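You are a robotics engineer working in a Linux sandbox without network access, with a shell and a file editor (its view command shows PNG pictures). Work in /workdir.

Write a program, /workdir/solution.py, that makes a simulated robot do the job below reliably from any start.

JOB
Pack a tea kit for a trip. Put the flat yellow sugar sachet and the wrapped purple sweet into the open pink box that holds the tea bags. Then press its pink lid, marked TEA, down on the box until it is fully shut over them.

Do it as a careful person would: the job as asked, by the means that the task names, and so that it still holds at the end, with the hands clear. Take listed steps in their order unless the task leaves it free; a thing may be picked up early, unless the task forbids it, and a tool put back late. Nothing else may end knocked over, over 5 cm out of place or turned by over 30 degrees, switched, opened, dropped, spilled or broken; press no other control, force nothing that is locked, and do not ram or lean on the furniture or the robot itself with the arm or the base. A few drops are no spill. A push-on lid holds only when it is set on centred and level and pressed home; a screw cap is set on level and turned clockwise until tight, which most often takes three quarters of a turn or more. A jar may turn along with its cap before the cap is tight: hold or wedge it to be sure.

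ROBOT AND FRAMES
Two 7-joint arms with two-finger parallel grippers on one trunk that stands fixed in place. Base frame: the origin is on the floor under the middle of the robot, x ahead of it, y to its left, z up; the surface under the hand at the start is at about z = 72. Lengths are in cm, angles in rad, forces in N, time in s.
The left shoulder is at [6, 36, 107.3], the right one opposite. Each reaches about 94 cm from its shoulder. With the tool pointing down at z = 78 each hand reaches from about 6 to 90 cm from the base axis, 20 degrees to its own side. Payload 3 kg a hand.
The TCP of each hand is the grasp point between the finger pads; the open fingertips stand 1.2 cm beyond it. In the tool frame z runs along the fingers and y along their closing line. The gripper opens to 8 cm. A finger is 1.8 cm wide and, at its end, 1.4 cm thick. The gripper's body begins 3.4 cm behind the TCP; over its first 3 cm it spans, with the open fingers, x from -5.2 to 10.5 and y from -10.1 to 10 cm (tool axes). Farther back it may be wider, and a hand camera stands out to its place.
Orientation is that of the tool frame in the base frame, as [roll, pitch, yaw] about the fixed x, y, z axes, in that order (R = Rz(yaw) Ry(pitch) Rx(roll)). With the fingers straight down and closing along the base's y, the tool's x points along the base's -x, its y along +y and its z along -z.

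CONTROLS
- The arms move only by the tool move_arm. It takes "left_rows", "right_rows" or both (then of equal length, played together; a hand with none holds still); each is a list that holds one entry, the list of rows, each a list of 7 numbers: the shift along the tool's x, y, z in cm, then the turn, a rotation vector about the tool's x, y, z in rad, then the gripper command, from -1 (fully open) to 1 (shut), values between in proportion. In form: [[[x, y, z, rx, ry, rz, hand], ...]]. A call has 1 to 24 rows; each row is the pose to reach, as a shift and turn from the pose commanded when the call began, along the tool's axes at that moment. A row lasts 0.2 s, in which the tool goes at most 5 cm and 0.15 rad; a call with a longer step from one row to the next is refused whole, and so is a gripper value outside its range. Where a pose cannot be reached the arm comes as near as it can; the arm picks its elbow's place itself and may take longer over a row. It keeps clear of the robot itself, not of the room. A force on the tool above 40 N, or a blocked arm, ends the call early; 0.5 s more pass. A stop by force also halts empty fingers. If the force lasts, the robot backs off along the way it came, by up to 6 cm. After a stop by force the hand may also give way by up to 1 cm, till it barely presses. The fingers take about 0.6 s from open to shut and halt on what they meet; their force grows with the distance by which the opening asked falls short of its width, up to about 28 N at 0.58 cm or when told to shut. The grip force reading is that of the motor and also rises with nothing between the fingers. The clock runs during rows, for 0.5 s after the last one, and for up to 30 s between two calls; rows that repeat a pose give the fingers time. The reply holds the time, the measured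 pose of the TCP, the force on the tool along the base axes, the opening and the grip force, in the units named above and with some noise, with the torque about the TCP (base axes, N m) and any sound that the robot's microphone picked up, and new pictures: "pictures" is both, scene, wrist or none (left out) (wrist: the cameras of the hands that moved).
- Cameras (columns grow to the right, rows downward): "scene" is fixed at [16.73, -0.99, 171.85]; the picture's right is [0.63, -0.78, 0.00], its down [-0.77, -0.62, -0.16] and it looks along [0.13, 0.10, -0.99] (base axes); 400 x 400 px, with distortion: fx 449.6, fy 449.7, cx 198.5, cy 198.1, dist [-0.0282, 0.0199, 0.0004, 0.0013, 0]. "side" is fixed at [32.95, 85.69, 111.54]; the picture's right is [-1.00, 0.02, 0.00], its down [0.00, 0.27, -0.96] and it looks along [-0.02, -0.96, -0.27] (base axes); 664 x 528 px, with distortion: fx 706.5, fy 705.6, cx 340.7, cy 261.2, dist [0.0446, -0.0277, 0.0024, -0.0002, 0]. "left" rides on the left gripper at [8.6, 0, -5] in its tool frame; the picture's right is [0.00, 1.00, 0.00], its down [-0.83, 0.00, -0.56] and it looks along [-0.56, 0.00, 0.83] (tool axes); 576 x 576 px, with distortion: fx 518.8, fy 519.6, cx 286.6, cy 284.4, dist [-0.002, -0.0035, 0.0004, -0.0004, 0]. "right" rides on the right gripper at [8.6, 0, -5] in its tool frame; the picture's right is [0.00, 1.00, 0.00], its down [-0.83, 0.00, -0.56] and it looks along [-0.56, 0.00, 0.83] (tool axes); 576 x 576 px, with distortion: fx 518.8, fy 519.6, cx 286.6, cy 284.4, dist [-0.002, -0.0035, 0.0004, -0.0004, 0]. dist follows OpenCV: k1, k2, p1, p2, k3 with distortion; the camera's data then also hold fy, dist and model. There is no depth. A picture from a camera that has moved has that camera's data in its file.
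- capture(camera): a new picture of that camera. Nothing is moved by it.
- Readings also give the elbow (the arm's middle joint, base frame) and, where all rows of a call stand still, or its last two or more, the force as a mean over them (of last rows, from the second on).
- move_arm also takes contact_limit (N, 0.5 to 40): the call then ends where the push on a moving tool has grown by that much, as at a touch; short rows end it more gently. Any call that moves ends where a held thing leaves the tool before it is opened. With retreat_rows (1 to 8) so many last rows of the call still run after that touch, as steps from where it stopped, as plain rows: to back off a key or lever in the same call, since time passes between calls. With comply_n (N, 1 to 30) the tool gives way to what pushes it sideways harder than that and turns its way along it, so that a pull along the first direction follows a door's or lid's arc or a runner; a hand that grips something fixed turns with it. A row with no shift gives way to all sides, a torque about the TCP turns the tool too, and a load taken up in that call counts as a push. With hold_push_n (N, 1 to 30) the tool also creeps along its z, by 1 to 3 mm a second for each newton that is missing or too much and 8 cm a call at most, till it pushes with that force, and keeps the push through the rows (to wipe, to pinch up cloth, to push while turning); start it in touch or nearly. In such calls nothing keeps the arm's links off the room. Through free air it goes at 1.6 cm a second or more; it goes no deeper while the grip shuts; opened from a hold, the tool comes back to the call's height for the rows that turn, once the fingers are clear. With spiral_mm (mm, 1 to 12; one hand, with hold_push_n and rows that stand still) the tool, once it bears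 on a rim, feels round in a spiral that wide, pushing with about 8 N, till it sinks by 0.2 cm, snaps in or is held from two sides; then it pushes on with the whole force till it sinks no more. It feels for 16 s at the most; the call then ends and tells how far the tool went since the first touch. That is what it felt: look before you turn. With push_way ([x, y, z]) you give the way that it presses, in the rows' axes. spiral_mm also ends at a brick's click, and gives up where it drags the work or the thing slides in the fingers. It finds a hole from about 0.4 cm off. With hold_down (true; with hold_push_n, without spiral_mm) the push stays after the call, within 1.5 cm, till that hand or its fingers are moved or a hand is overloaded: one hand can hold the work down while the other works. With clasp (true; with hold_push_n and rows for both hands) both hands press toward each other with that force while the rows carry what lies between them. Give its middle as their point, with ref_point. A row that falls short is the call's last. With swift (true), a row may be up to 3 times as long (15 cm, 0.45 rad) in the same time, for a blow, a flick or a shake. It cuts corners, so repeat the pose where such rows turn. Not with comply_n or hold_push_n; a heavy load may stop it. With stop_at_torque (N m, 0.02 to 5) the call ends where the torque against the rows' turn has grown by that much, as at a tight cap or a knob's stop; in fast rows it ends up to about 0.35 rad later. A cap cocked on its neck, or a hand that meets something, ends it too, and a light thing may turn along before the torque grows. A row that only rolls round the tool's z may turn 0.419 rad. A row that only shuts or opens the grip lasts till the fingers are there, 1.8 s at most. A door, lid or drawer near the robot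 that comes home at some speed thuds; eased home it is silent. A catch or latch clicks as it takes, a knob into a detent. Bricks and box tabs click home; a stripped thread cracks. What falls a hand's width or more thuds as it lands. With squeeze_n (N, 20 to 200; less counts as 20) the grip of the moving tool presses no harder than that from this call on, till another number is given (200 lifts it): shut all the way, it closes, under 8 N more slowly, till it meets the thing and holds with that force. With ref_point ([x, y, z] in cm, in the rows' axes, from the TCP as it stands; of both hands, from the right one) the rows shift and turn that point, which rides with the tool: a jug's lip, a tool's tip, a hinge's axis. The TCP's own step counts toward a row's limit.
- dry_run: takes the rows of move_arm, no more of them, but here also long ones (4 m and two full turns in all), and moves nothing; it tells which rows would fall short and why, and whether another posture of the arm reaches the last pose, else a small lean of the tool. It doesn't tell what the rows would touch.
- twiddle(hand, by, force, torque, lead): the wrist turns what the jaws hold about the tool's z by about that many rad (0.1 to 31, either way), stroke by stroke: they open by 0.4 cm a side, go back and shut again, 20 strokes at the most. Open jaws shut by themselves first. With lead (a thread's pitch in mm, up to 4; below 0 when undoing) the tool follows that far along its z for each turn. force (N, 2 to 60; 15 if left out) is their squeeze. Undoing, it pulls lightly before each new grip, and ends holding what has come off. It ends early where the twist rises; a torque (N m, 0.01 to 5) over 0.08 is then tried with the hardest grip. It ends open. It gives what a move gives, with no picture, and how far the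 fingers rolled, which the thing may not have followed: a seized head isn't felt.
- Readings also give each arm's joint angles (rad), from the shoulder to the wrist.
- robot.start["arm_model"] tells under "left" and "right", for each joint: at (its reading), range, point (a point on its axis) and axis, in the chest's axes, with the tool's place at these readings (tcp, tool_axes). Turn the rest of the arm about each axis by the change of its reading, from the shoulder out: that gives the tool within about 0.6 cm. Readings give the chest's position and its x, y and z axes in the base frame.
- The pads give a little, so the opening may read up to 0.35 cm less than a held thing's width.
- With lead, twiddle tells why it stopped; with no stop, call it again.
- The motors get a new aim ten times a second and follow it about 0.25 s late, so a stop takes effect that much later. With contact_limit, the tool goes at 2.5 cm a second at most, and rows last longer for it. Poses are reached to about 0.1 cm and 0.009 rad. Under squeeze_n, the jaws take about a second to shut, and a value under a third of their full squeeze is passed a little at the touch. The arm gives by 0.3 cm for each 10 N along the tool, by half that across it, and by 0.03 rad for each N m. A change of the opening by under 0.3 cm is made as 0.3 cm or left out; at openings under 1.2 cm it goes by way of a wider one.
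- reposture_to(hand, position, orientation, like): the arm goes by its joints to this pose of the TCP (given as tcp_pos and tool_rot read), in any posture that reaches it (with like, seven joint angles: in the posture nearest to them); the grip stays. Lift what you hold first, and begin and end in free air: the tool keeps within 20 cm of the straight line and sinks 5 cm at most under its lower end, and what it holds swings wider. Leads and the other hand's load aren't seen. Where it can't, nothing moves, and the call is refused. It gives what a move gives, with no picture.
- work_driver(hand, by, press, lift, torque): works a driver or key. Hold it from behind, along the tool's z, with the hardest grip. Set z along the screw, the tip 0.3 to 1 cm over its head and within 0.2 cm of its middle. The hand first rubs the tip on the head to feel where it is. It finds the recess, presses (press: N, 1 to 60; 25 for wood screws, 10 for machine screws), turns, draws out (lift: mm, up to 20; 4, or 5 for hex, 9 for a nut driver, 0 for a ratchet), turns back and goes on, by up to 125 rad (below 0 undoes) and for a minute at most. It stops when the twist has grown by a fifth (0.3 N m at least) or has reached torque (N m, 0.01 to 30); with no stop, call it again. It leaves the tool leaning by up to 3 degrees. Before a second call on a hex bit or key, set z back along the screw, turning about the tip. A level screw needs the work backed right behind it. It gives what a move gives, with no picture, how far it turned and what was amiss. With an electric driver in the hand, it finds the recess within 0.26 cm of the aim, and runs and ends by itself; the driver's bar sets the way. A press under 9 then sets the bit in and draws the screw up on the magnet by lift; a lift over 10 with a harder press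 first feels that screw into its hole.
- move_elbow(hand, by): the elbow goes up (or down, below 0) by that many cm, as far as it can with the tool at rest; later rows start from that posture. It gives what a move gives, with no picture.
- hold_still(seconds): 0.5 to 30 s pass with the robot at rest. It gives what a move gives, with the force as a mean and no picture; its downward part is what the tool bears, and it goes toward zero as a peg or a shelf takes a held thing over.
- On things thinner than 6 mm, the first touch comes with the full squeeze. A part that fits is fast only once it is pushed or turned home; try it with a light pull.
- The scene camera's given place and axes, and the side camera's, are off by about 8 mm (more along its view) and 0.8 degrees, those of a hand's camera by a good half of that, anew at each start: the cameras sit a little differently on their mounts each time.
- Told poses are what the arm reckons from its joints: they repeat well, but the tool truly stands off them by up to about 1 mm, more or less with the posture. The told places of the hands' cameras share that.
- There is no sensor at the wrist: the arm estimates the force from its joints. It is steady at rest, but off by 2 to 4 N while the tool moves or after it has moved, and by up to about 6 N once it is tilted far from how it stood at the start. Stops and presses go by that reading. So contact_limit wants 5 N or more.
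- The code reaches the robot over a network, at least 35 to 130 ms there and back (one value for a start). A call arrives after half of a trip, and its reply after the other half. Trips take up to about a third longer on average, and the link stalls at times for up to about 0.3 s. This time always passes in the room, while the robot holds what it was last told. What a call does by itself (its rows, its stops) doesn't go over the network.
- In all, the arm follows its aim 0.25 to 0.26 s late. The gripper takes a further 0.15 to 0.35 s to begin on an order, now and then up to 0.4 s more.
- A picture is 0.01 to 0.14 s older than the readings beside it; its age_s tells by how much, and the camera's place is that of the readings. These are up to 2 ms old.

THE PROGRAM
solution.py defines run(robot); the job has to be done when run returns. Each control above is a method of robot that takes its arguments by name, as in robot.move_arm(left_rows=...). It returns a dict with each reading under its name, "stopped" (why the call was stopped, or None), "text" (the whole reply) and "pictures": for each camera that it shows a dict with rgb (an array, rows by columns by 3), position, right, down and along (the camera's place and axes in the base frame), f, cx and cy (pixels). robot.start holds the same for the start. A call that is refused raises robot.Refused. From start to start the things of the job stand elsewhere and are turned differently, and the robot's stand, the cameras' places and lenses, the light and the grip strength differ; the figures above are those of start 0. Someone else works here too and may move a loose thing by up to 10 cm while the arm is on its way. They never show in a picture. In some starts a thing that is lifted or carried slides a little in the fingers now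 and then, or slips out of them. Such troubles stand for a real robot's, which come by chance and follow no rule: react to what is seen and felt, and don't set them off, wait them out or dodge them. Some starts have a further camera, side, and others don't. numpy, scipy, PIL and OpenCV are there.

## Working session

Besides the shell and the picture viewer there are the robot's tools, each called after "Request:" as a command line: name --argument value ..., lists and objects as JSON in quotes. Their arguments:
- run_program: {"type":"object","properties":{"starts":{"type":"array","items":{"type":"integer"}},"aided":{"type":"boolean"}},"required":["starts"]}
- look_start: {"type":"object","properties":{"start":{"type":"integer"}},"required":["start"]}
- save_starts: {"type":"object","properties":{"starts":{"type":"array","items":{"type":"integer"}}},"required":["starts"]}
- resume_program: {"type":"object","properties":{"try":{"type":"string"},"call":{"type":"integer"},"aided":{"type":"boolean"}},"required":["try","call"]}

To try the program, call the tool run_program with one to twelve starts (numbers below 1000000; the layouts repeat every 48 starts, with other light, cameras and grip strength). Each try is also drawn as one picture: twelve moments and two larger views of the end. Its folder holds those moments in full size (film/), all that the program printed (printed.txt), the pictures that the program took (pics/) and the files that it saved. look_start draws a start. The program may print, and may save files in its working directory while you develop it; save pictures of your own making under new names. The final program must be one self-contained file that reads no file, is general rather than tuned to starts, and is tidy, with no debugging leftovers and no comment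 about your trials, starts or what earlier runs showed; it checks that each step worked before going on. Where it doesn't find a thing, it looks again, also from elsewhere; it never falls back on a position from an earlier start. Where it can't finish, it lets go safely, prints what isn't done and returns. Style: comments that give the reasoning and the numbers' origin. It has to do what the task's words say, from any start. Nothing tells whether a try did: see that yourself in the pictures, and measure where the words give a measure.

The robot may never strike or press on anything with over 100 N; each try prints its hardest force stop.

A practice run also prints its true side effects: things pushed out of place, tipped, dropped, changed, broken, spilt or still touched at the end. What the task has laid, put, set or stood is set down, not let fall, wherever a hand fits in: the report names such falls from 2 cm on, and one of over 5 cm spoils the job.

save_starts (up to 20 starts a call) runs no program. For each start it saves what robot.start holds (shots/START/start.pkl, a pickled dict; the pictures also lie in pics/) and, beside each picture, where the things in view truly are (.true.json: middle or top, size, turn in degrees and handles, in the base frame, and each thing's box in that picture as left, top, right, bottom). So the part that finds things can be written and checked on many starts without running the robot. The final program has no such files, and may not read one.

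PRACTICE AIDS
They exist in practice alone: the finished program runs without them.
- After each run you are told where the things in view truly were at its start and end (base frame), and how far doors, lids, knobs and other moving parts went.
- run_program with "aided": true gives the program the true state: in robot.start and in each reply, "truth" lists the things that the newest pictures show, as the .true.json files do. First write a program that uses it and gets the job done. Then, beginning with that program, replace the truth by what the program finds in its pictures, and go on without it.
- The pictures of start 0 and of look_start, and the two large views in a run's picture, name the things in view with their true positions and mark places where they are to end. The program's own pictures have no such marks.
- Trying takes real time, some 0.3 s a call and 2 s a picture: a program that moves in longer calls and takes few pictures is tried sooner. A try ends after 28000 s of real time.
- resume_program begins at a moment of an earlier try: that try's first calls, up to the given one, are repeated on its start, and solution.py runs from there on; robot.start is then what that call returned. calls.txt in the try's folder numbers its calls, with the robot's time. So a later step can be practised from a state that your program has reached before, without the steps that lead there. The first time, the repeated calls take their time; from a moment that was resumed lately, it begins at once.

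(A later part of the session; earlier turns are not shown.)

```bash
cd /workdir && sed -n 60,700p solution.py
```

```text
def apart(first, second):
    return np.linalg.norm(first[:2, 3] - second[:2, 3])


def tilt_of(transform):
    return np.arccos(np.clip(transform[2, 2], -1, 1))


def yaw_of(transform):
    return np.arctan2(transform[1, 0], transform[0, 0])


def wrap(angle, period=2 * np.pi):
    return (angle + period / 2) % period - period / 2


def ring(length, width, radius, z, facets=6):
    """A rectangle with rounded corners, level at height z."""
    points = []
    for quarter, (sx, sy) in enumerate(((1, 1), (-1, 1), (-1, -1), (1, -1))):
        for angle in (quarter + np.linspace(0, 1, facets + 1)) * np.pi / 2:
            points.append([sx * (length / 2 - radius) + radius * np.cos(angle),
                           sy * (width / 2 - radius) + radius * np.sin(angle), z])
    return np.array(points)


# Convex outlines, measured in close-up pictures. Each thing's origin is the
# middle of its underside and its x runs along its length.
BOX_RIM = ring(9.2, 6.6, 1.2, RIM - 0.03)
BOX_FOOT = ring(9.2, 6.6, 1.2, 0.6)             # below this the wall curves inward
LID_TOP = ring(10.06, 7.44, 1.5, LID_HEIGHT - 0.1, 4)       # its edge is chamfered
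LID_SHAPE = np.vstack([ring(10.06, 7.44, 1.5, 0.0, 4), LID_TOP])
SHAPES = {
    BOX: np.vstack([BOX_FOOT, BOX_RIM]),
    LID: LID_SHAPE,
    SHUT_BOX: np.vstack([BOX_FOOT, LID_SHAPE + [0, 0, SHUT_HEIGHT - LID_HEIGHT]]),
    SACHET: np.vstack([ring(10.0, 1.8, 0.0, 0.2, 0), ring(10.0, 1.8, 0.0, 0.45, 0)]),
    SWEET: np.vstack([ring(3.6, 2.0, 0.0, 0.55, 0), ring(1.8, 1.6, 0.0, 1.1, 0)]),
}


def inside_walls(box, points):
    """How far points lie within the box's opening, which measures 8.6 by 6.0."""
    return ([4.3, 3.0] - abs(apply(np.linalg.inv(box), points)[:, :2])).min(1)


# -------------------------------------------------------------------- vision

def sample(image, pixels, outside=0.0):
    return ndimage.map_coordinates(np.asarray(image, np.float32), [pixels[..., 1], pixels[..., 0]],
                                   order=1, cval=outside)


class Shot:
    """One picture, its camera, and the colour masks drawn from it."""

    def __init__(self, picture, camera=None, casts=None):
        self.rgb = np.asarray(picture["rgb"], np.float32)
        axes = np.column_stack([picture["right"], picture["down"], picture["along"]])
        told = pose(picture["position"], Rotation.from_matrix(axes).as_matrix())
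        self.camera = told if camera is None else camera
        self.focal = np.array([picture["f"], picture.get("fy", picture["f"])], float)
        self.centre = np.array([picture["cx"], picture["cy"]], float)
        self.dist = np.array(picture.get("dist", np.zeros(5)), float)
        self.casts = [] if casts is None else casts             # what this camera's pictures said of its cast
        self.fingers = np.zeros(self.rgb.shape[:2], bool)       # covered by the fingers
        self.hidden = np.zeros(self.rgb.shape[:2], bool)        # covered by something in the hand

    def project(self, points):
        local = (points - self.camera[:3, 3]) @ self.camera[:3, :3]
        depth = np.maximum(local[..., 2], 0.1)
        x, y = (np.clip(local[..., i] / depth, -1.5, 1.5) for i in (0, 1))
        k1, k2, p1, p2, k3 = self.dist
        r2 = x * x + y * y
        scale = 1 + r2 * (k1 + r2 * (k2 + r2 * k3))
        return np.stack([x * scale + 2 * p1 * x * y + p2 * (r2 + 2 * x * x),
                         y * scale + 2 * p2 * x * y + p1 * (r2 + 2 * y * y)], -1) * self.focal + self.centre

    def on_level(self, pixels, z):
        """Where the rays through these pixels meet the level plane at height z."""
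        plain = (np.asarray(pixels, float).reshape(-1, 1, 2) - self.centre) / self.focal
        plain = cv2.undistortPoints(plain, np.eye(3), self.dist)[:, 0]
        rays = np.c_[plain, np.ones(len(plain))] @ self.camera[:3, :3].T
        return self.camera[:3, 3] + rays * ((z - self.camera[2, 3]) / np.minimum(rays[:, 2:], -0.05))

    def pixels_per_cm(self, point):
        return self.focal[0] / np.linalg.norm(point - self.camera[:3, 3])

    def holds(self, pixels, border=0):
        size = np.array(self.rgb.shape[1::-1])
        return ((pixels >= border) & (pixels <= size - 1 - border)).all(-1)

    def region(self, points):
        """The part of the picture that the convex hull of these points covers."""
        mask = np.zeros(self.rgb.shape[:2], np.uint8)
        cv2.fillConvexPoly(mask, cv2.convexHull(self.project(points).round().astype(np.int32)), 1)
        return mask > 0

    @cached_property
    def tones(self):
        """ln(red/green), ln(blue/green), and brightness as a multiple of the table's.

        Ratios do not depend on exposure or shade. The table is the darker part
        of what is not pink, so that part gives its brightness and the camera's
        colour cast. Sheen tints it too, so the cast is the median over all of the
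        camera's pictures, and only 70 % of it is taken out.
        """
        smooth = cv2.GaussianBlur(self.rgb, (0, 0), 0.8) + 4
        value = smooth.max(2)
        red, blue = np.log(smooth[..., 0] / smooth[..., 1]), np.log(smooth[..., 2] / smooth[..., 1])
        dark = np.percentile(value, 20)
        table = value < 1.25 * dark
        self.casts.append([np.median(red[table]) - 0.03, np.median(blue[table]) + 0.06])
        cast = np.clip(0.7 * np.median(self.casts, 0), -0.06, 0.06)
        red, blue = red - cast[0], blue - cast[1]
        return red, blue, value / np.percentile(value[table | (red + blue < 0.11)], 25)

    @cached_property
    def rosy(self):
        """Pink in hue, however dark: shaded walls, but also their mirror image in the table."""
        red, blue, _ = self.tones
        return (red > 0.06) & (red + blue > 0.11) & (blue > -0.05) & (blue < red + 0.04)

    @cached_property
    def masks(self):
        """Typical (red, blue) tones: pink (0.17, 0.06), purple (0.11, 0.31), yellow
        (0, -1.3); the table (0.04, -0.06), cups (-0.07, 0), the sponge's foam (0.1, -0.6).
        """
        red, blue, light = self.tones
        pink = self.rosy & (light > 1.6)
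        purple = (red > 0.0) & (blue > 0.17) & (blue > red + 0.07) & (light > 1.4)
        yellow = (abs(red) < 0.16) & (blue < -0.8) & (light > 1.1)
        return {BOX: pink, LID: pink, SHUT_BOX: pink, SWEET: purple, SACHET: yellow}

    @cached_property
    def labels(self):
        """Bright patches that are bluer than what lies all round them: paper and print on a pink lid."""
        red, blue, light = self.tones
        bluish = cv2.GaussianBlur((blue - red).astype(np.float32), (0, 0), 1.2)
        patches = (cv2.morphologyEx(bluish, cv2.MORPH_TOPHAT, np.ones((45, 45))) > 0.07) & (light > 1.6)
        return ndimage.binary_closing(patches, np.ones((7, 7)))       # in bright light only the print shows

    @cached_property
    def pink_solids(self):
        """Pink things as filled areas: labels and the box's inside count too."""
        closed = cv2.morphologyEx((self.masks[BOX] & ~self.hidden).astype(np.uint8), cv2.MORPH_CLOSE, np.ones((5, 5)))
        return ndimage.binary_fill_holes(closed)

    @cached_property
    def bare(self):
        """Bare table: dark, not pink, and part of a wide area without a sharp edge.

        A cup's shaded wall can be nearly as dark, but its outline fences it off.
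        """
        light = self.tones[2]
        level = cv2.GaussianBlur(np.log(light).astype(np.float32), (0, 0), 1.2)
        sharp = cv2.morphologyEx(level, cv2.MORPH_GRADIENT, np.ones((3, 3))) > 0.12      # twice the grain
        parts, _ = ndimage.label(~(sharp | self.fingers | (light > 2.0) | (self.rosy & (light > 1.2))))
        wide = np.bincount(parts.ravel()) > 0.06 * parts.size                     # more than a cup's inside
        return ndimage.binary_dilation(wide[parts] & (parts > 0), iterations=2)

    def silhouette(self, name, where, spacing):
        """Points of a shape (its own frame) on its outline in the picture, and outward normals."""
        shape = SHAPES[name]
        pixels = self.project(apply(where, shape))
        first = cv2.convexHull(pixels.astype(np.float32), returnPoints=False)[:, 0]
        second = np.roll(first, -1)
        sides = pixels[second] - pixels[first]
        lengths = np.linalg.norm(sides, axis=1) + 1e-9
        ends = np.cumsum(lengths)
        along = np.arange(spacing / 2, ends[-1], spacing)
        side = np.searchsorted(ends, along)
        left = ((ends[side] - along) / lengths[side])[:, None]
        normals = np.c_[sides[side, 1], -sides[side, 0]] / lengths[side, None]
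        return shape[first[side]] * left + shape[second[side]] * (1 - left), normals

    def edges(self, name, where, reach):
        """Look up to reach pixels across a pink shape's outline for its true edge.

        That is the steepest drop in brightness from something rosy to something
        not pink. Drops are compared as ratios, so the shaded foot of a wall wins
        over a crease higher up. Returns outline points, their normals, the edge
        pixels, and how many points were in view.
        """
        points, normals = self.silhouette(name, where, 5.0)
        pixels = self.project(apply(where, points))
        seen = self.holds(pixels, 8) & (sample(self.hidden, pixels) == 0)
        points, normals, pixels = points[seen], normals[seen], pixels[seen]
        across = np.arange(-reach - 1.5, reach + 1.6, 0.5)

        def profile(image, shift):
            return sample(image, pixels[:, None] + normals[:, None] * (across + shift)[:, None], np.nan)

        bright = cv2.GaussianBlur(self.rgb[..., 0], (0, 0), 0.7) + 4
        before, after = profile(bright, -1), profile(bright, 1)
        drop = np.nan_to_num(before - after)
        valid = ((np.fmax(profile(self.rosy, -2), profile(self.rosy, -6)) > 0.5) & (drop > 6)
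                 & (profile(self.tones[2], -3) > 1.0) & (profile(self.masks[name], 5) < 0.5))
        merit = np.where(valid, drop / np.nan_to_num(before + after, nan=1.0), 0)[:, 3:-3]
        window = merit.argmax(1)[:, None] + np.arange(7)
        weight = np.take_along_axis(drop, window, 1)
        weight = np.maximum(weight - weight.max(1, keepdims=True) / 2, 1e-9)
        found = pixels + normals * ((weight * across[window]).sum(1) / weight.sum(1))[:, None]
        good = merit.any(1)
        return points[good], normals[good], found[good], len(points)


def fit_edges(name, shots, placing, spread, reaches):
    """Adjust some numbers until a shape's outline lies on the edges in the shots.

    placing(numbers, shot) gives the shape's pose; the numbers start at zero and
    are expected within spread of it. Returns them and, for each shot, the share
    of the outline in view that has an edge within 1.5 pixels.
    """
    spread = np.asarray(spread, float)
    numbers = np.zeros(len(spread))

    def gaps(trial):
        return [((shot.project(apply(placing(trial, shot), points)) - found) * normals).sum(1)
                for shot, (points, normals, found, _) in zip(shots, edges)]

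    for reach in reaches:
        edges = [shot.edges(name, placing(numbers, shot), reach) for shot in shots]
        for _ in range(4):
            gap = np.concatenate(gaps(numbers))
            slope = np.column_stack([(np.concatenate(gaps(numbers + nudge)) - gap) / 1e-4
                                     for nudge in 1e-4 * np.eye(len(numbers))])
            # Cauchy weights: edges of other things nearby must not pull.
            weight = 1 / (1 + (gap / max(0.7, reach / 4)) ** 2)
            numbers = numbers - np.linalg.solve(slope.T @ (slope * weight[:, None]) + np.diag(spread ** -2),
                                                slope.T @ (gap * weight) + numbers / spread ** 2)
    return numbers, [(abs(gap) < 1.5).sum() / max(edge[3], 30) for gap, edge in zip(gaps(numbers), edges)]


# How far a pose may give in a fit: x, y, z, then turns about them. A thing on
# the table is level, but the arm's told pose is off by up to 1 mm.
STANDING = (2, 2, 0.02, 0.001, 0.001, 0.5)
ROUGHLY_STANDING = (2, 2, 0.15, 0.002, 0.002, 0.5)
IN_HAND = (1, 0.1, 0.2, 0.01, 0.1, 0.02)


def fit(name, shot, guess, spread=STANDING, reaches=(24, 12, 6, 3, 2)):
    numbers, (support,) = fit_edges(name, [shot], lambda step, _: guess @ offset(step), spread, reaches)
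    return guess @ offset(numbers), support


def best_match(name, shot, seed):
    """The place and turn near seed at which a pink shape best bounds a pink area."""
    solid = shot.pink_solids.astype(np.float32)
    scale = shot.pixels_per_cm(seed)
    grid = np.arange(-3, 3.1, 0.3)
    shifts = np.array([[x, y, 0] for x in grid for y in grid])
    best = (-np.inf, None)
    for yaw in np.radians(np.arange(0, 180, 7.5)):
        where = upright(seed[0], seed[1], TABLE, yaw)
        points, normals = shot.silhouette(name, where, 0.8 * scale)
        pixels = shot.project(apply(where, points) + shifts[:, None])
        across = normals * max(0.3 * scale, 1.5)
        score = (sample(solid, pixels - across, 0.5) - sample(solid, pixels + across, 0.5)).mean(1)
        if score.max() > best[0]:
            best = (score.max(), upright(*(where[:3, 3] + shifts[score.argmax()]), yaw))
    return best


def spot_pink(name, shot):
    """Poses that the open box or the loose lid may have, the likeliest first."""
    depth = cv2.distanceTransform(np.pad(shot.pink_solids, 1).astype(np.uint8), cv2.DIST_L2, 5)[1:-1, 1:-1]
    found = []
    for _ in range(6):
        row, column = np.unravel_index(depth.argmax(), depth.shape)
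        seed = shot.on_level([column, row], TABLE + (0.5 if name == LID else RIM / 2))[0]
        scale = shot.pixels_per_cm(seed)
        if depth[row, column] < 1.2 * scale:
            break
        score, where = best_match(name, shot, seed)
        cv2.circle(depth, (int(column), int(row)), int(4 * scale), 0, -1)
        depth[shot.region(apply(where, SHAPES[name]))] = 0
        # A lid is pink but for its label (7 % of it); the box shows its tea bags.
        top = shot.region(apply(where, LID_TOP if name == LID else BOX_RIM))
        hollow = (top & ~shot.masks[name]).sum() / max(top.sum(), 1)
        if score > 0.3 and (hollow > 0.22) == (name == BOX):
            rival = best_match(SHUT_BOX, shot, seed)[0] if name == LID else 0.0
            found.append((score - max(rival - score, 0.0) * 3, where))
    return [where for _, where in sorted(found, key=lambda entry: -entry[0])]


# Length, width, area and height of the patch that marks a thing: all of the
# sachet and the sweet, and the label in the lid's middle.
MARKS = {SACHET: (10.0, 1.8, 17.0, 0.35), SWEET: (3.6, 2.0, 6.0, 0.6), LID: (3.6, 1.6, 5.5, LID_HEIGHT)}


def spot_marks(name, shot, base=TABLE):
    """Poses at height base that a thing may have by its mark, the best match in size first."""
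    length, width, area, height = MARKS[name]
    mask = shot.labels if name == LID else shot.masks[name]
    mask = cv2.morphologyEx(mask.astype(np.uint8), cv2.MORPH_CLOSE, np.ones((3, 3)))
< truncated lines 298-363 >
...lopes by 0.66 across or 0.47 along.
    for slope in ((0, 0), (0.66, 0), (-0.66, 0), (0, 0.47), (0, -0.47)):
        guess = level @ offset([0, 0, LID_HEIGHT, *slope, 0]) @ upright(0, 0, -LID_HEIGHT, 0)
        step, support = fit_edges(LID, shots, lambda step, _: guess @ offset(step), [0.3] * 3 + [0.15] * 3,
                                  (20, 10, 5, 3, 2))
        fits.append((np.mean(support), guess @ offset(step)))
    return max(fits, key=lambda entry: entry[0])[1]


def held_by_mark(name, shot, hand, before, lifted):
    """The pose of the sachet or the sweet in the frame of the hand that holds it; None if it is gone.

    Only the end toward the camera is in clear view. It is 1.9 to 2.0 wide, and
    seems 1.45 wide if the hand has risen by 2 without it.
    """
    length, _, _, height = MARKS[name]
    depth = -before[2, 3]
    parts, _ = ndimage.label(ndimage.binary_closing(shot.masks[name], iterations=2))
    gap = shot.region(apply(hand, ring(2.0, 1.0, 0.0, height - depth, 0) + [0.5, 0, 0]))
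    counts = np.bincount(parts[gap], minlength=2)[1:]
    if counts.max() < 0.25 * gap.sum():
        return None
    rows, columns = np.nonzero(parts == counts.argmax() + 1)
    points = apply(np.linalg.inv(hand), shot.on_level(np.c_[columns, rows], hand[2, 3] - depth + height))
    end = np.percentile(points[:, 0], 99.9)
    across = np.percentile(points[points[:, 0] > end - 0.8, 1], [0.1, 99.9])
    if not 1.6 < across[1] - across[0] < 2.6:
        return None
    tip = np.array([end, across.mean(), height - depth])
    if name == SWEET and lifted:
        # Sliding down looks just like sliding toward the camera, but only the former has weight behind it.
        camera = apply(np.linalg.inv(hand), shot.camera[:3, 3])
        tip = camera + (tip - camera) * (before[0, 3] + length / 2 - camera[0]) / (end - camera[0])
    return upright(0, 0, tip[2] - height, np.arctan2(tip[1], tip[0])) @ upright(tip[0] - length / 2, 0, 0, 0)


def lies_inside(name, shots, box):
    """Whether a thing shows within the box's opening and lies nowhere on its rim.

    A wall may hide it from all sides but one, and from one side it may seem to cover the rim.
    """
    within, over = [], []
    for shot in shots:
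        where = fit(BOX, shot, box)[0]
        opening = shot.region(apply(where, ring(8.6, 6.0, 0.9, RIM)))
        rim = shot.region(apply(where, BOX_RIM)) & ~shot.region(apply(where, ring(8.8, 6.2, 1.0, RIM)))
        mask = shot.masks[name]
        if name == SWEET and rim.any():         # the box's light tints it pink, so it is judged against the rim
            red, blue, _ = shot.tones
            mask = ndimage.binary_opening((blue - red > np.median((blue - red)[rim]) + 0.12)
                                          & (blue > np.median(blue[rim]) + 0.08))
        pixel_area = shot.pixels_per_cm(where[:3, 3] + [0, 0, RIM]) ** -2
        within.append((mask & opening).sum() * pixel_area)
        over.append((mask & rim).sum() * pixel_area)
    return max(within) > (4.0 if name == SACHET else 0.7) and sum(area > 0.05 for area in over) < 2


class Surroundings:
    """How far each spot round a thing lies from whatever could be in the hand's way.

    A point in space is free if some view shows bare table through it. Views
    from four sides thus carve out the neighbours' true outlines, and get rid of
    the glare on the table, which moves with the camera.
    """

    CELL, REACH = 0.2, 40.0

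    def __init__(self, name, where, box, shots, older_shots):
        """Older shots only serve for tall things, which the job does not move."""
        ticks = np.arange(-self.REACH, self.REACH, self.CELL)
        self.spots = np.dstack(np.meshgrid(ticks, ticks)) + where[:2, 3]
        bare, low = [], []
        for shot in shots + older_shots:
            itself = ndimage.binary_dilation(shot.region(apply(where, SHAPES[name])), iterations=8)
            small = shot.pink_solids | shot.masks[SACHET] | shot.masks[SWEET]
            bare.append(itself | (shot.bare & ~small))
            low.append(bare[-1] | ndimage.binary_dilation(small | shot.rosy, iterations=3) & ~shot.fingers)
        # The thing itself may hide part of the box, so that is added from its known place.
        beside_box = (abs((self.spots - box[:2, 3]) @ box[:2, :2]) > [4.4, 3.1]).any(-1)
        # Everything bars the fingers, but the hand's body passes over the boxes.
        self.to_any = self.distances(self.free(shots, bare, 0.6) & self.free(shots, bare, RIM - 0.2) & beside_box)
        self.to_tall = self.distances(self.free(shots + older_shots, low, SHUT_HEIGHT + 0.3))

    def free(self, shots, masks, height):
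        points = np.dstack([self.spots, np.full(self.spots.shape[:2], TABLE + height)])
        return np.any([sample(mask, shot.project(points)) > 0.5 for shot, mask in zip(shots, masks)], 0)

    def distances(self, free):
        """Negative inside things. Specks thinner than a cup's handle are noise."""
        taken = ndimage.binary_opening(~free, np.ones((3, 3)))
        cells = ndimage.distance_transform_edt(~taken) - ndimage.distance_transform_edt(taken)
        return cells.astype(np.float32) * self.CELL

    def gap(self, distances, where, x_from, x_to, y_from, y_to):
        """The least distance within a rectangle in the frame of a pose."""
        part = np.mgrid[x_from:x_to:30j, y_from:y_to:30j, 0:0:1j].reshape(3, -1).T
        return sample(distances, (apply(where, part)[:, :2] - self.spots[0, 0]) / self.CELL).min()

    def room_for(self, name, where):
        length, width = SHAPES[name][:, :2].max(0)
        return self.gap(self.to_any, where, -length, length, -width, width)

    def body_gap(self, distances, hand):
        return min(self.gap(distances, hand, -2.6, 2.6, -10.1, 10.1),
                   self.gap(distances, hand, -5.2, 10.5, -1.7, 1.7))        # the camera on its stalk

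    def overhangs(self, hand, harmless):
        """Whether the hand's body would be over anything low but the things at these poses."""
        others = np.all([np.linalg.norm(self.spots - where[:2, 3], axis=-1) > 8.0 for where in harmless], 0)
        return self.body_gap(np.where(others & (self.to_tall > 1.5), self.to_any, 1.0), hand) < 0.4

    def clearance(self, hand, opening):
        """The least gap to a neighbour, for a hand lowered to the table at this pose."""
        inner, outer = opening / 2, opening / 2 + 2.6       # a finger thickens to 2.6 at its root
        return min(self.gap(self.to_any, hand, -1.0, 1.0, inner, outer),
                   self.gap(self.to_any, hand, -1.0, 1.0, -outer, -inner), self.body_gap(self.to_tall, hand))

    def rolled_clearance(self, hand, box):
        """The same for the open hand at any roll and height. One finger may dip into the box."""
        finger = np.linspace(FINGER[:, None], FINGER[None], 7).reshape(-1, 3) + [0, WIDE_OPEN / 2, 0]
        body = np.mgrid[-2.6:2.6:6j, -10.1:10.1:21j, 3.4:3.4:1j].reshape(3, -1).T
        points = apply(hand, np.vstack([finger, finger * [1, -1, 1], body]))
        low = points[points[:, 2] < TABLE + SHUT_HEIGHT]
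        beside = sample(self.to_any, (low[:, :2] - self.spots[0, 0]) / self.CELL)
        return np.maximum(beside, inside_walls(box, low)).min(
            initial=self.body_gap(self.to_tall, hand @ upright(0, 0, 3.4, 0)))


# ---------------------------------------------------------------------- arms

FINGERS_DOWN = np.diag([1.0, -1.0, -1.0, 1.0])      # turns an upright frame into the tool's
FINGERTIP = 1.2                 # beyond the TCP
# A finger's outline from its pad outward, with 0.1 to spare: 1.4 thick at the tip, 2.6 at the root.
FINGER = np.array([[x, y, z] for x in (-1.0, 1.0) for y, z in ((-0.1, -1.3), (1.5, -1.3), (2.7, 3.4), (-0.1, 3.4))])
WIDE_OPEN = 8.0
CRUISE = TABLE + 14.0           # an empty hand passes 5 cm over the cups
# The TCP's level distance from the shoulder, fingers down: the elbow meets its
# stop at 29 and the arm is stretched out at 79.
NEAREST, FARTHEST = 31.0, 77.0
TOUCH = 6.0                     # the force reading is off by up to 4 N in motion


class Setback(Exception):
    """A step did not work out; the job looks again and repeats it."""


class Arm:
    """One arm. Its poses are upright frames at the TCP, with x toward the hand camera."""

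    def __init__(self, robot, side):
        self.robot, self.side, self.reply = robot, side, robot.start
        self.sign = 1.0 if side == "left" else -1.0
        self.shoulder = np.array([6.0, 36.0 * self.sign])       # from the task
        self.opening = WIDE_OPEN
        # The camera's pose on the hand. Its told place and the hand's differ by
        # up to 2 mm as the wrist turns, so it is read once and then calibrated.
        self.mount = np.linalg.inv(self.at) @ Shot(robot.start["pictures"][side]).camera
        self.calibrated = False
        self.casts = []             # the colour cast of each of its pictures
        self.snapped = False        # whether the microphone has heard a lid snap home

    def reading(self, name):
        return np.asarray(self.reply[f"{self.side}_{name}"], float)

    @property
    def at(self):
        turn = Rotation.from_euler("xyz", self.reading("tool_rot"))
        return pose(self.reading("tcp_pos"), turn.as_matrix()) @ FINGERS_DOWN

    @property
    def width(self):
        return float(self.reading("grip_width"))

    def polar(self, where):
        """Distance and heading from the shoulder, height, and the wrist's twist.

        The twist counts from the middle of the last joint's range of +-2.87.
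        """
        away = where[:2, 3] - self.shoulder
        heading = np.arctan2(away[1], away[0])
        twist = wrap(yaw_of(where) - np.pi - heading + self.sign * np.pi / 4)
        return np.array([np.linalg.norm(away), heading, where[2, 3], twist])

    def from_polar(self, distance, heading, z, twist):
        x, y = self.shoulder + distance * np.array([np.cos(heading), np.sin(heading)])
        return upright(x, y, z, twist + np.pi + heading - self.sign * np.pi / 4)

    def room(self, spots):
        """How far spots (x, y) lie inside the ring that this arm works well in."""
        distance = np.linalg.norm(spots - self.shoulder, axis=-1)
        return np.minimum(distance - NEAREST, FARTHEST - distance)

    def within_ring(self, where):
        distance, *rest = self.polar(where)
        return self.from_polar(np.clip(distance, NEAREST, FARTHEST), *rest)

    def easier_way(self, where):
        """All the things look the same after half a turn: pick the way that twists the wrist less."""
        return where if abs(self.polar(where)[3]) <= np.pi / 2 else where @ upright(0, 0, 0, np.pi)

    def above(self, where, z, back=0.0):
        """A pose over a place, turned like it, drawn back toward the camera's side, within the ring."""
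        return self.within_ring(self.easier_way(at_height(where, z)) @ upright(back, 0, 0, 0))

    def follow(self, path, **options):
        """Pass through these poses, one a row. Returns why the robot stopped early, or None."""
        grip = float(np.clip(1 - 2 * self.opening / WIDE_OPEN, -1, 1))
        for first in range(0, len(path), 24):
            to_tool = np.linalg.inv(self.at @ FINGERS_DOWN)
            rows = [[*map(float, step_of(to_tool @ where @ FINGERS_DOWN)), grip]
                    for where in path[first:first + 24]]
            self.reply = self.robot.move_arm(**{f"{self.side}_rows": [rows]}, **options)
            self.snapped |= "snap" in self.reply["text"]
            if self.reply["stopped"]:
                return self.reply["stopped"]
        return None

    def line(self, goal, step=3.0):
        """The poses on the straight way to a goal; a row may go 5 cm and 0.15 rad at most."""
        start = self.at
        change = step_of(np.linalg.inv(start) @ goal)
        count = int(max(np.linalg.norm(change[:3]) / step, np.linalg.norm(change[3:]) / 0.12)) + 1
        return [start @ offset(change * (k + 1) / count) for k in range(count)]

    def move(self, goal, step=3.0, **options):
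        stopped = self.follow(self.line(goal, step), **options)
        if stopped:
            raise Setback(f"the {self.side} arm was stopped: {stopped}")

    def settle(self, goal, within=0.04):
        """Friction leaves the arm up to 1 mm off after each move, so it corrects until it is there."""
        for _ in range(6):
            error = abs(step_of(np.linalg.inv(self.at) @ goal) * [1, 1, 0.5, 6, 6, 6]).max()
            if error < within:
                return
            if np.linalg.norm(self.reading("ft_force")) > TOUCH + 2.0:
                raise Setback(f"the {self.side} hand bears on something")
            self.move(goal)
        if error > 0.3:
            raise Setback(f"the {self.side} arm does not reach its goal")

    def feel(self, z, step, force=TOUCH):
        """Creep down toward height z; tells whether a touch ended that."""
        return self.follow(self.line(at_height(self.at, z), step), contact_limit=force) is not None

    def rise_to(self, z, step=3.0):
        self.move(at_height(self.at, z), step)

    def swing(self, goal, height):
        """The way across to a goal, no lower than height. It goes round the shoulder, so it stays in the ring."""
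        start, end = self.polar(self.at), self.polar(goal)
        start[2], end[2] = max(start[2], height), max(end[2], height)
        change = end - start
        length = np.linalg.norm([change[0], change[1] * max(start[0], end[0]), change[2]])
        count = int(max(length / 4.0, abs(change[1] + change[3]) / 0.12)) + 1
        return [self.from_polar(*(start + change * k / count)) for k in range(count + 1)]

    def travel(self, goal, height=CRUISE):
        """Up, across and down."""
        first, *path = self.swing(goal, height)
        if first[2, 3] > self.at[2, 3] + 0.3 or tilt_of(self.at) > 0.03:
            self.move(first)
        stopped = self.follow(path)
        if stopped:
            raise Setback(f"the {self.side} arm was stopped: {stopped}")
        if abs(step_of(np.linalg.inv(self.at) @ goal) / [1, 1, 1, 0.1, 0.1, 0.1]).max() > 0.3:
            self.move(goal)

    def plain_posture(self, where):
        """The joint angles that have the whole arm in one upright plane. The sizes are the arm model's."""
        distance, heading, z, twist = self.polar(where)
        out, up = distance - 8.8, z + 20.7 - 107.3          # from the shoulder to the wrist
        upper, fore, span = 32.66, 39.28, np.hypot(out, up)
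        at_shoulder = np.arccos(np.clip((upper ** 2 + span ** 2 - fore ** 2) / (2 * upper * span), -1, 1))
        at_elbow = np.arccos(np.clip((upper ** 2 + fore ** 2 - span ** 2) / (2 * upper * fore), -1, 1))
        lean = np.arctan2(out, up) - at_shoulder - 0.255    # both links are cranked at the elbow
        bend = np.pi - at_elbow + 0.467
        return np.array([-self.sign * heading, lean, 0, bend, 0, np.pi - lean - bend, self.sign * twist - np.pi / 4])
```

```bash
cd /workdir && sed -n 355,425p solution.py
```

```text
    mask = shot.labels if name == LID else shot.masks[name]
    mask = cv2.morphologyEx(mask.astype(np.uint8), cv2.MORPH_CLOSE, np.ones((3, 3)))
    found = []
    for contour in cv2.findContours(mask, cv2.RETR_LIST, cv2.CHAIN_APPROX_NONE)[0]:
        if len(contour) < 12:
            continue
        outline = shot.on_level(contour[:, 0], base + height)[:, :2].astype(np.float32)
        moments = cv2.moments(outline)
        if not 0.2 * area < moments["m00"] < 2.0 * area or not fits_in(name, shot, contour[:, 0].astype(float)):
            continue
        yaw = 0.5 * np.arctan2(2 * moments["mu11"], moments["mu20"] - moments["mu02"])
        axes = np.array([[np.cos(yaw), np.sin(yaw)], [-np.sin(yaw), np.cos(yaw)]])
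        low, high = (outline @ axes.T).min(0), (outline @ axes.T).max(0)
        misfit = abs(np.log((high - low) / [length, width])).sum()
        if misfit < 1.2:
            found.append((misfit, upright(*((low + high) / 2 @ axes), base, yaw)))
    return [where for _, where in sorted(found, key=lambda entry: entry[0])]


def fits_in(name, shot, contour):
    """A label has bright pink all round it. Its print is purple, but unlike the sweet it lies on white."""
    middle, light = contour.mean(0), shot.tones[2]
    if name == LID:
        return (sample(shot.masks[LID] & ~shot.labels, middle + (contour - middle) * 2.0) > 0.5).mean() > 0.85
    return np.median(sample(light, middle + (contour - middle) * 1.3)) < 1.2 * np.median(sample(light, contour)) + 0.8


def spot(name, shot):
    return spot_pink(name, shot) if name in (BOX, LID) else spot_marks(name, shot)


def nearest(found, guess):
    """The pose nearest to guess, turned end for end if that suits it better; None if there is none."""
    if not found:
        return None
    best = min(found, key=lambda where: apart(where, guess))
    return upright(*best[:3, 3], yaw_of(guess) + wrap(yaw_of(best) - yaw_of(guess), np.pi))


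def measure(name, shot, guess, least=0.7):
    """The pose of the thing on the table that a hand camera shows nearest to guess, or None."""
    found = spot(name, shot)
    if name in (BOX, LID):
        # The shut sugar box has the same lid, but 4 cm higher up it looks too big to fit.
        fits = [fit(name, shot, where, ROUGHLY_STANDING) for where in found + [at_height(guess, TABLE)]]
        found = [at_height(where, TABLE) for where, support in fits
                 if support > least and abs(where[2, 3] - TABLE) < 1.5]
    return nearest(found, guess)


def locate(name, shots, guess):
    """The pose near guess, at whatever height, on which views from several sides agree best; or None."""
    best = (1.5, None)          # two views must agree to within 0.4
    for z in TABLE + np.arange(0.0, 7.0, 0.2):
        found = [nearest(spot_marks(name, shot, z), guess) for shot in shots]
        found = [where for where in found if where is not None and apart(where, guess) < 7.0]
        for where in found:
            votes = np.array([max(1 - apart(where, other) / 0.8, 0) for other in found])
            if votes.sum() > best[0]:
                steps = [step_of(np.linalg.inv(where) @ nearest([other], where)) for other in found]
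                best = (votes.sum(), where @ offset(np.average(steps, 0, votes)))
    return best[1]


def fit_slope(shots, level):
    """The whole pose of a lid that lies on or against the box, from the level pose that its label gives."""
    fits = []
    # With one edge on the table and the other on the rim, it slopes by 0.66 across or 0.47 along.
    for slope in ((0, 0), (0.66, 0), (-0.66, 0), (0, 0.47), (0, -0.47)):
        guess = level @ offset([0, 0, LID_HEIGHT, *slope, 0]) @ upright(0, 0, -LID_HEIGHT, 0)
        step, support = fit_edges(LID, shots, lambda step, _: guess @ offset(step), [0.3] * 3 + [0.15] * 3,
```

```bash
cd /workdir && sed -n 700,1010p solution.py
```

```text
    def fly(self, goal):
        """Go by the joints to a pose high over the table.

        That undoes the drift of the elbow, which rows alone would let wander
        until a joint meets its stop or the other arm's way is barred.
        """
        if goal[2, 3] > self.at[2, 3] + 0.5:
            self.rise_to(goal[2, 3])
        angles = Rotation.from_matrix((goal @ FINGERS_DOWN)[:3, :3]).as_euler("xyz")
        try:
            self.reply = self.robot.reposture_to(hand=self.side, position=goal[:3, 3].tolist(),
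                                                 orientation=angles.tolist(), like=self.plain_posture(goal).tolist())
        except self.robot.Refused:
            self.travel(goal)           # rows at least come as near as they can
        if self.reply["stopped"]:
            raise Setback(f"the {self.side} arm was stopped: {self.reply['stopped']}")

    def park(self):
        """Out to the arm's own side and high: clear of the other arm and of the scene camera's view."""
        goal = self.from_polar(42.0, 0.6 * self.sign, TABLE + 30.0, self.sign * np.pi / 4)
        if np.linalg.norm(goal[:3, 3] - self.at[:3, 3]) > 1.0:
            self.fly(goal)

    def grip(self, opening, **options):
        self.opening = opening
        self.follow([self.at], **options)

    def pinch(self):
        """Hold the soft, 1.7 wide sachet by its own spring of about 1.3 N; the least squeeze would crush it.

        It keeps every dent, so the jaws stop just short of it, then close in their
        least and slowest steps until it pushes back. At the touch they may overshoot
        by 0.2 and would then open again, so they are told to stay where they landed.
        Empty, they read under 0.3 N.
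        """
        self.grip(1.8, squeeze_n=200)
        for opening in (1.42, 1.1, 0.8, 0.5):
            self.grip(opening)
            forces = []
            for _ in range(4):
                self.grip(max(self.width, opening - 0.2))
                forces.append(self.reading("gripper_force"))
            if np.mean(forces[1:]) > 0.6:
                return

    def look(self):
        """A picture from the hand camera. The row at rest keeps it from being older than the pose."""
        self.move(self.at, pictures="wrist")
        shot = Shot(self.reply["pictures"][self.side], self.at @ self.mount, self.casts)
        for side in (1, -1):
            shot.fingers |= shot.region(apply(self.at, (FINGER + [0, self.width / 2, 0]) * [1, side, 1]))
        return shot


# ----------------------------------------------------------------------- job

LOOKOUT = TABLE + 23.0          # the hand camera sees 13 cm to each side from here
HOVER = TABLE + 10.0            # fingertips 1.8 over the cups
# The underside of a carried thing passes 1 cm over the cups, or over the box if no cup is near its way.
HIGH_CARRY, LOW_CARRY = TABLE + 8.0, TABLE + RIM + 1.0
NEAR_BOX = 12.0                 # within this of its middle, the lid or the sachet may touch the box
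TRIES = 12                      # for each step; a slip can cost three, with a push and a new grasp

# The fingertips' height over the table. Low gives the pads most of a thing's
# side; high lets the hand's body, 4.6 above them, pass over the shut sugar box.
LOW_TIPS, HIGH_TIPS = 0.18, 0.55
# What the pads read with a thing between them. The sweet is 1.1 thick, 1.85 wide and 3.6 long.
GRIP_WIDTHS = {SACHET: (0.2, 2.2), SWEET: (0.7, 4.0), LID: (6.95, 7.75)}

# Grasps as a shift along the thing and a turn against it. Up to 0.5 rad the
# closing fingers turn a small thing into line. From 0.85 on, both ends of the
# sweet meet the pads and it is held by them; in between it would be squeezed out.
GRASPS = {
    SACHET: [(0, turn) for turn in (0, -0.3, 0.3)] + [(shift, 0) for shift in (-2.0, 2.0, -3.5, 3.5)],
    SWEET: [(0, turn) for turn in (0, -0.25, 0.25, -0.5, 0.5, -0.85, 0.85, -1.1, 1.1, -1.35, 1.35, np.pi / 2)],
    LID: [(shift, 0) for shift in (0, -1.5, 1.5, -2.8, 2.8)],
}

# Where things go, in the box's frame. The sachet only fits along a diagonal;
# the sweet goes on the tea bags beside it, with the fingers clear of the walls.
# The tea bags reach up to 2.8 and the sachet on them to 3.5.
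IN_BOX = {SACHET: upright(0, 0, 2.9, np.radians(30)), SWEET: upright(-1.45, 0.75, 3.4, np.radians(62))}


class NotFound(Setback):
    """A search of the whole table was in vain."""


def opening_for(name, turn):
    """Wide enough to pass a thing that lies askew, with 0.4 to spare on each side."""
    if name == LID:
        return WIDE_OPEN
    return 2.0 * abs(np.cos(turn)) + 3.6 * abs(np.sin(turn)) + 0.8


class Job:
    """The steps of the job, and what is known of the things between them."""

    def __init__(self, robot):
        self.robot = robot
        self.arms = [Arm(robot, "left"), Arm(robot, "right")]
        self.arm = None             # the one at work; the other is parked
        self.places = {}            # where each thing was last seen
        self.first_seen = {}        # (x, y) at which each thing was first found
        self.strangers = []         # lids that have turned out to belong to another box
        self.holding = None         # the name of the thing in the hand
        self.held = None            # its pose in the hand's frame
        self.off_slope = False      # whether it was taken off a slope, and so may hang askew
        self.around = None          # the surroundings from which it was taken
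        self.failed = []            # hand poses that met something or missed
        self.contents = set()       # what has been seen in the box; None if that may have changed
        self.box_views = []         # the pictures in which it was seen
        self.lid_on = False         # once it is, lifting the lid would take the box along
        # A picture with nothing to measure in it may also trip the arithmetic; that too calls for a new look.
        self.setbacks = (Setback, robot.Refused, ValueError, IndexError, cv2.error)

    def use(self, arm):
        """Only one arm is over the things at a time; None parks both."""
        for other in self.arms:
            if other is not arm:
                other.park()
        self.arm = arm

    def arm_for(self, where):
        """The arm that reaches this place and the box with most ease, else the one nearer its own."""
        box = self.places.get(BOX, where)

        def merit(arm):
            there = arm.room(where[:2, 3])
            both = min(there, arm.room(box[:2, 3]))
            staying = (arm is self.arm) * (6.0 if apart(where, box) < NEAR_BOX else 2.0)
            return min(both, 6.0) + staying if both > 0 else there - 100.0
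        return max(self.arms, key=merit)

    def reaches_box(self, arm):
        """Should neither arm have the box within its ring, the one that comes nearer has to do."""
        rooms = {other: other.room(self.places[BOX][:2, 3]) for other in self.arms}
        return rooms[arm] >= min(max(rooms.values()), 0.0)

    def off_table(self, spots):
        """How far spots lie outside the area that is known to be table.

        Its edge does not show against the dark floor, but it must reach round the things that stood on it.
        """
        known = np.array(list(self.first_seen.values()))
        return np.maximum(np.maximum(known.min(0) - spots, spots - known.max(0) - [8.0, 0.0]), 0).max(-1)

    # ------------------------------------------------------------ looking

    def look(self, lifted=True):
        """A hand camera picture. A held thing is checked anew in each, as it may slide or slip out."""
        shot, hand, name = self.arm.look(), self.arm.at, self.holding
        if name is None:
            return shot
        held = self.held
        if name == LID:
            # Over the box only half of its outline shows, so a new fit has to be clearly the better one.
            _, unmoved = fit(LID, shot, hand @ held, [1e-6] * 6, (2,))
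            where, support = fit(LID, shot, hand @ held, IN_HAND, (40, 20, 8, 3, 2))
            held = np.linalg.inv(hand) @ where if support > max(unmoved + 0.08, 0.4) else held
        else:
            seen = held_by_mark(name, shot, hand, held, lifted)
            # The sweet shows in the pads' reading, but the soft sachet has to be seen.
            held = seen if seen is not None or name == SACHET else held
        if held is None or not GRIP_WIDTHS[name][0] < self.arm.width < GRIP_WIDTHS[name][1]:
            self.let_go()           # of whatever else the fingers may have caught
            raise Setback(f"the {name} is not in the fingers")
        self.held = held
        shot.hidden = ndimage.binary_dilation(shot.region(apply(hand @ held, SHAPES[name])), iterations=10)
        return shot

    def guesses(self, name):
        """Places worth a close look: the last known, the scene camera's, then a hand camera's sweep."""
        if name in self.places:
            yield self.places[name]
        self.use(None)
        scene = Shot(self.robot.capture(camera="scene")["pictures"]["scene"])
        for other in {SACHET, SWEET, LID} - {name} - set(self.places):
            for where in spot(other, scene)[:1]:
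                self.places[other] = where
        yield from spot(name, scene)[:3]
        if name != BOX:             # the scene camera misses what lies on or against the box
            yield from (self.places[BOX] @ upright(0, y, 0, 0) for y in (5, -5))
        for arm in self.arms:
            for distance, heading in ((36, 0.2), (40, 0.7), (45, 1.1), (62, 0.7), (60, 0.25)):
                self.use(arm)
                arm.fly(arm.from_polar(distance, -heading * arm.sign, TABLE + 32.0, arm.sign * np.pi / 4))
                yield from spot(name, arm.look())[:2]

    def find(self, name, arm=None):
        """Returns a picture from over the thing, in which it has been recognised and measured."""
        for where in self.guesses(name):
            for _ in range(3):
                self.use(arm or self.arm_for(where))
                self.arm.fly(self.arm.above(where, LOOKOUT, 5.0))
                shot = self.look()
                guess, where = where, measure(name, shot, where)
                if where is None and name == LID:       # fallen on or against the box, it is known by its label
                    where = nearest([label for label in spot_marks(LID, shot, TABLE + 3.0)
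                                     if all(apart(label, other) > 3.0 for other in self.strangers)], guess)
                if where is None:
                    break
                if apart(where, guess) < 3.5:           # else it may be cut off by the picture's border
                    self.places[name] = where
                    self.first_seen.setdefault(name, where[:2, 3])
                    return shot
        raise NotFound(f"the {name} is nowhere to be seen")

    def calibrate(self, arm):
        """Find the hand camera's mounting error from views of the box all round the wrist's range."""
        # An arm that only hands something over may not reach the box; the lid serves as well.
        name = LID if arm.room(self.places[BOX][:2, 3]) < -3.0 else BOX
        self.find(name, arm)
        target, shots = self.places[name], []
        distance, heading = arm.polar(target)[:2]
        for twist, z, shift in ((-1.3, 14, (3, -3)), (-0.4, 10, (0, 0)), (0.5, 20, (5, 1)), (1.4, 11, (1, 2))):
            view = arm.from_polar(distance, heading, TABLE + z, twist) @ upright(*shift, 0, 0)
            arm.travel(arm.within_ring(view), HOVER)
            shots.append(arm.look())

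        def placing(numbers, shot):
            shift = shot.camera @ np.linalg.inv(shot.camera @ offset(numbers[3:]))
            return shift @ target @ upright(numbers[0], numbers[1], 0, numbers[2])

        # The task gives about 0.5 cm and 0.01 rad for the mounting error.
        numbers, support = fit_edges(name, shots, placing, [2, 2, 0.3] + [0.5] * 3 + [0.01] * 3,
                                     (45, 30, 15, 6, 3, 2))
        if min(support) < 0.5:
            raise Setback(f"the views of the {name} do not agree")
        arm.mount, arm.calibrated = arm.mount @ offset(numbers[3:]), True
        self.places[name] = target @ upright(numbers[0], numbers[1], 0, numbers[2])

    def views_round(self, name):
        """Pictures of a thing from four sides, by the calibrated camera of the arm that is to handle it."""
        shots = [self.find(name)]
        arm = self.arm_for(self.places[name])
        if arm is not self.arm or not arm.calibrated:
            if not arm.calibrated:
                self.calibrate(arm)
            shots = [self.find(name, arm)]
        first = arm.polar(arm.at)[3]
        for twist in sorted(wrap(first + np.pi / 2 * np.arange(1, 4)), key=lambda twist: -twist * np.sign(first)):
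            view = arm.from_polar(*arm.polar(self.places[name])[:2], LOOKOUT, np.clip(twist, -2.5, 2.5))
            arm.fly(arm.within_ring(view @ upright(3.0, 0, 0, 0)))
            shots.append(arm.look())
        return shots

    def survey(self, name):
        """Find what is round a thing. Returns how it lies, which after a slip need not be flat on the table."""
        shots = self.views_round(name)
        guess = self.places[name]
        flat = [measure(LID, shot, guess) for shot in shots] if name == LID else []
        flat = [where for where in flat if where is not None and apart(where, guess) < 3.5]
        # A single view may take the sugar box for a lid on the table.
        where = nearest(flat, guess) if len(flat) > 1 else locate(name, shots, guess)
        if where is None:
            raise Setback(f"the views of the {name} do not agree")
        if where[2, 3] < TABLE + 0.7:
            where = at_height(where, TABLE)
        elif name == LID:
            where = fit_slope(shots, where)
            if where[2, 3] > ON_BOX and apart(where, self.places[BOX]) > 6.0:
                self.strangers.append(where)
                raise Setback("the lid in view belongs to another box")
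        self.places[name] = levelled(where)
        if apart(where, self.places[BOX]) < NEAR_BOX:           # a fall or a push may have shifted that
            box, support = max((fit(BOX, shot, self.places[BOX]) for shot in shots), key=lambda result: result[1])
            if support > 0.5:
                self.places[BOX] = upright(*box[:2, 3], TABLE, yaw_of(box))
        self.around = Surroundings(name, where, self.places[BOX], shots, self.box_views)
        return where

    def look_again(self, name):
        """Measure a thing on the table from where the hand is; someone may have moved it."""
        before = self.places[name]
        where = measure(name, self.look(), before, 0.5)
        if where is not None:
            self.places[name] = where
        if where is None or apart(where, before) > 1.0 or abs(wrap(yaw_of(where) - yaw_of(before))) > 0.3:
            raise Setback(f"the {name} is no longer where it was")
        return where

    def check_box(self):
        """Measure the box in a picture that also shows the held thing, so their errors cancel."""
        shot, before = self.look(), self.places[BOX]
        where, support = fit(BOX, shot, before)
        if support < 0.5:
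            self.contents = None            # so that it is looked for and into again
            raise Setback("the box is no longer where it was")
        self.places[BOX] = upright(*where[:2, 3], TABLE, yaw_of(where))

    def is_packed(self, name):
        """Whether a thing lies in the box. It looks from four sides if the contents may have changed."""
        if self.contents is None:
            self.box_views = self.views_round(BOX)
            self.contents = {thing for thing in IN_BOX if lies_inside(thing, self.box_views, self.places[BOX])}
        return name in self.contents

    # ------------------------------------------------------------ picking

    def drawbacks(self, hand):
        """What speaks against a hand pose, in cm of clearance: a twisted wrist, or failures there."""
        twist = abs(self.arm.polar(hand)[3])
        failures = sum(abs(step_of(np.linalg.inv(hand) @ old)[[0, 1, 5]] / [1, 1, 0.15]).max() < 1
                       for old in self.failed)
        return 0.02 * twist + 10.0 * (twist > 2.6) + 0.3 * failures

    def choose_grasp(self, name):
        """The plainest grasp with room for the hand: its merit, pose in the thing's frame, opening and tip height."""
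        where, options = self.places[name], []
```

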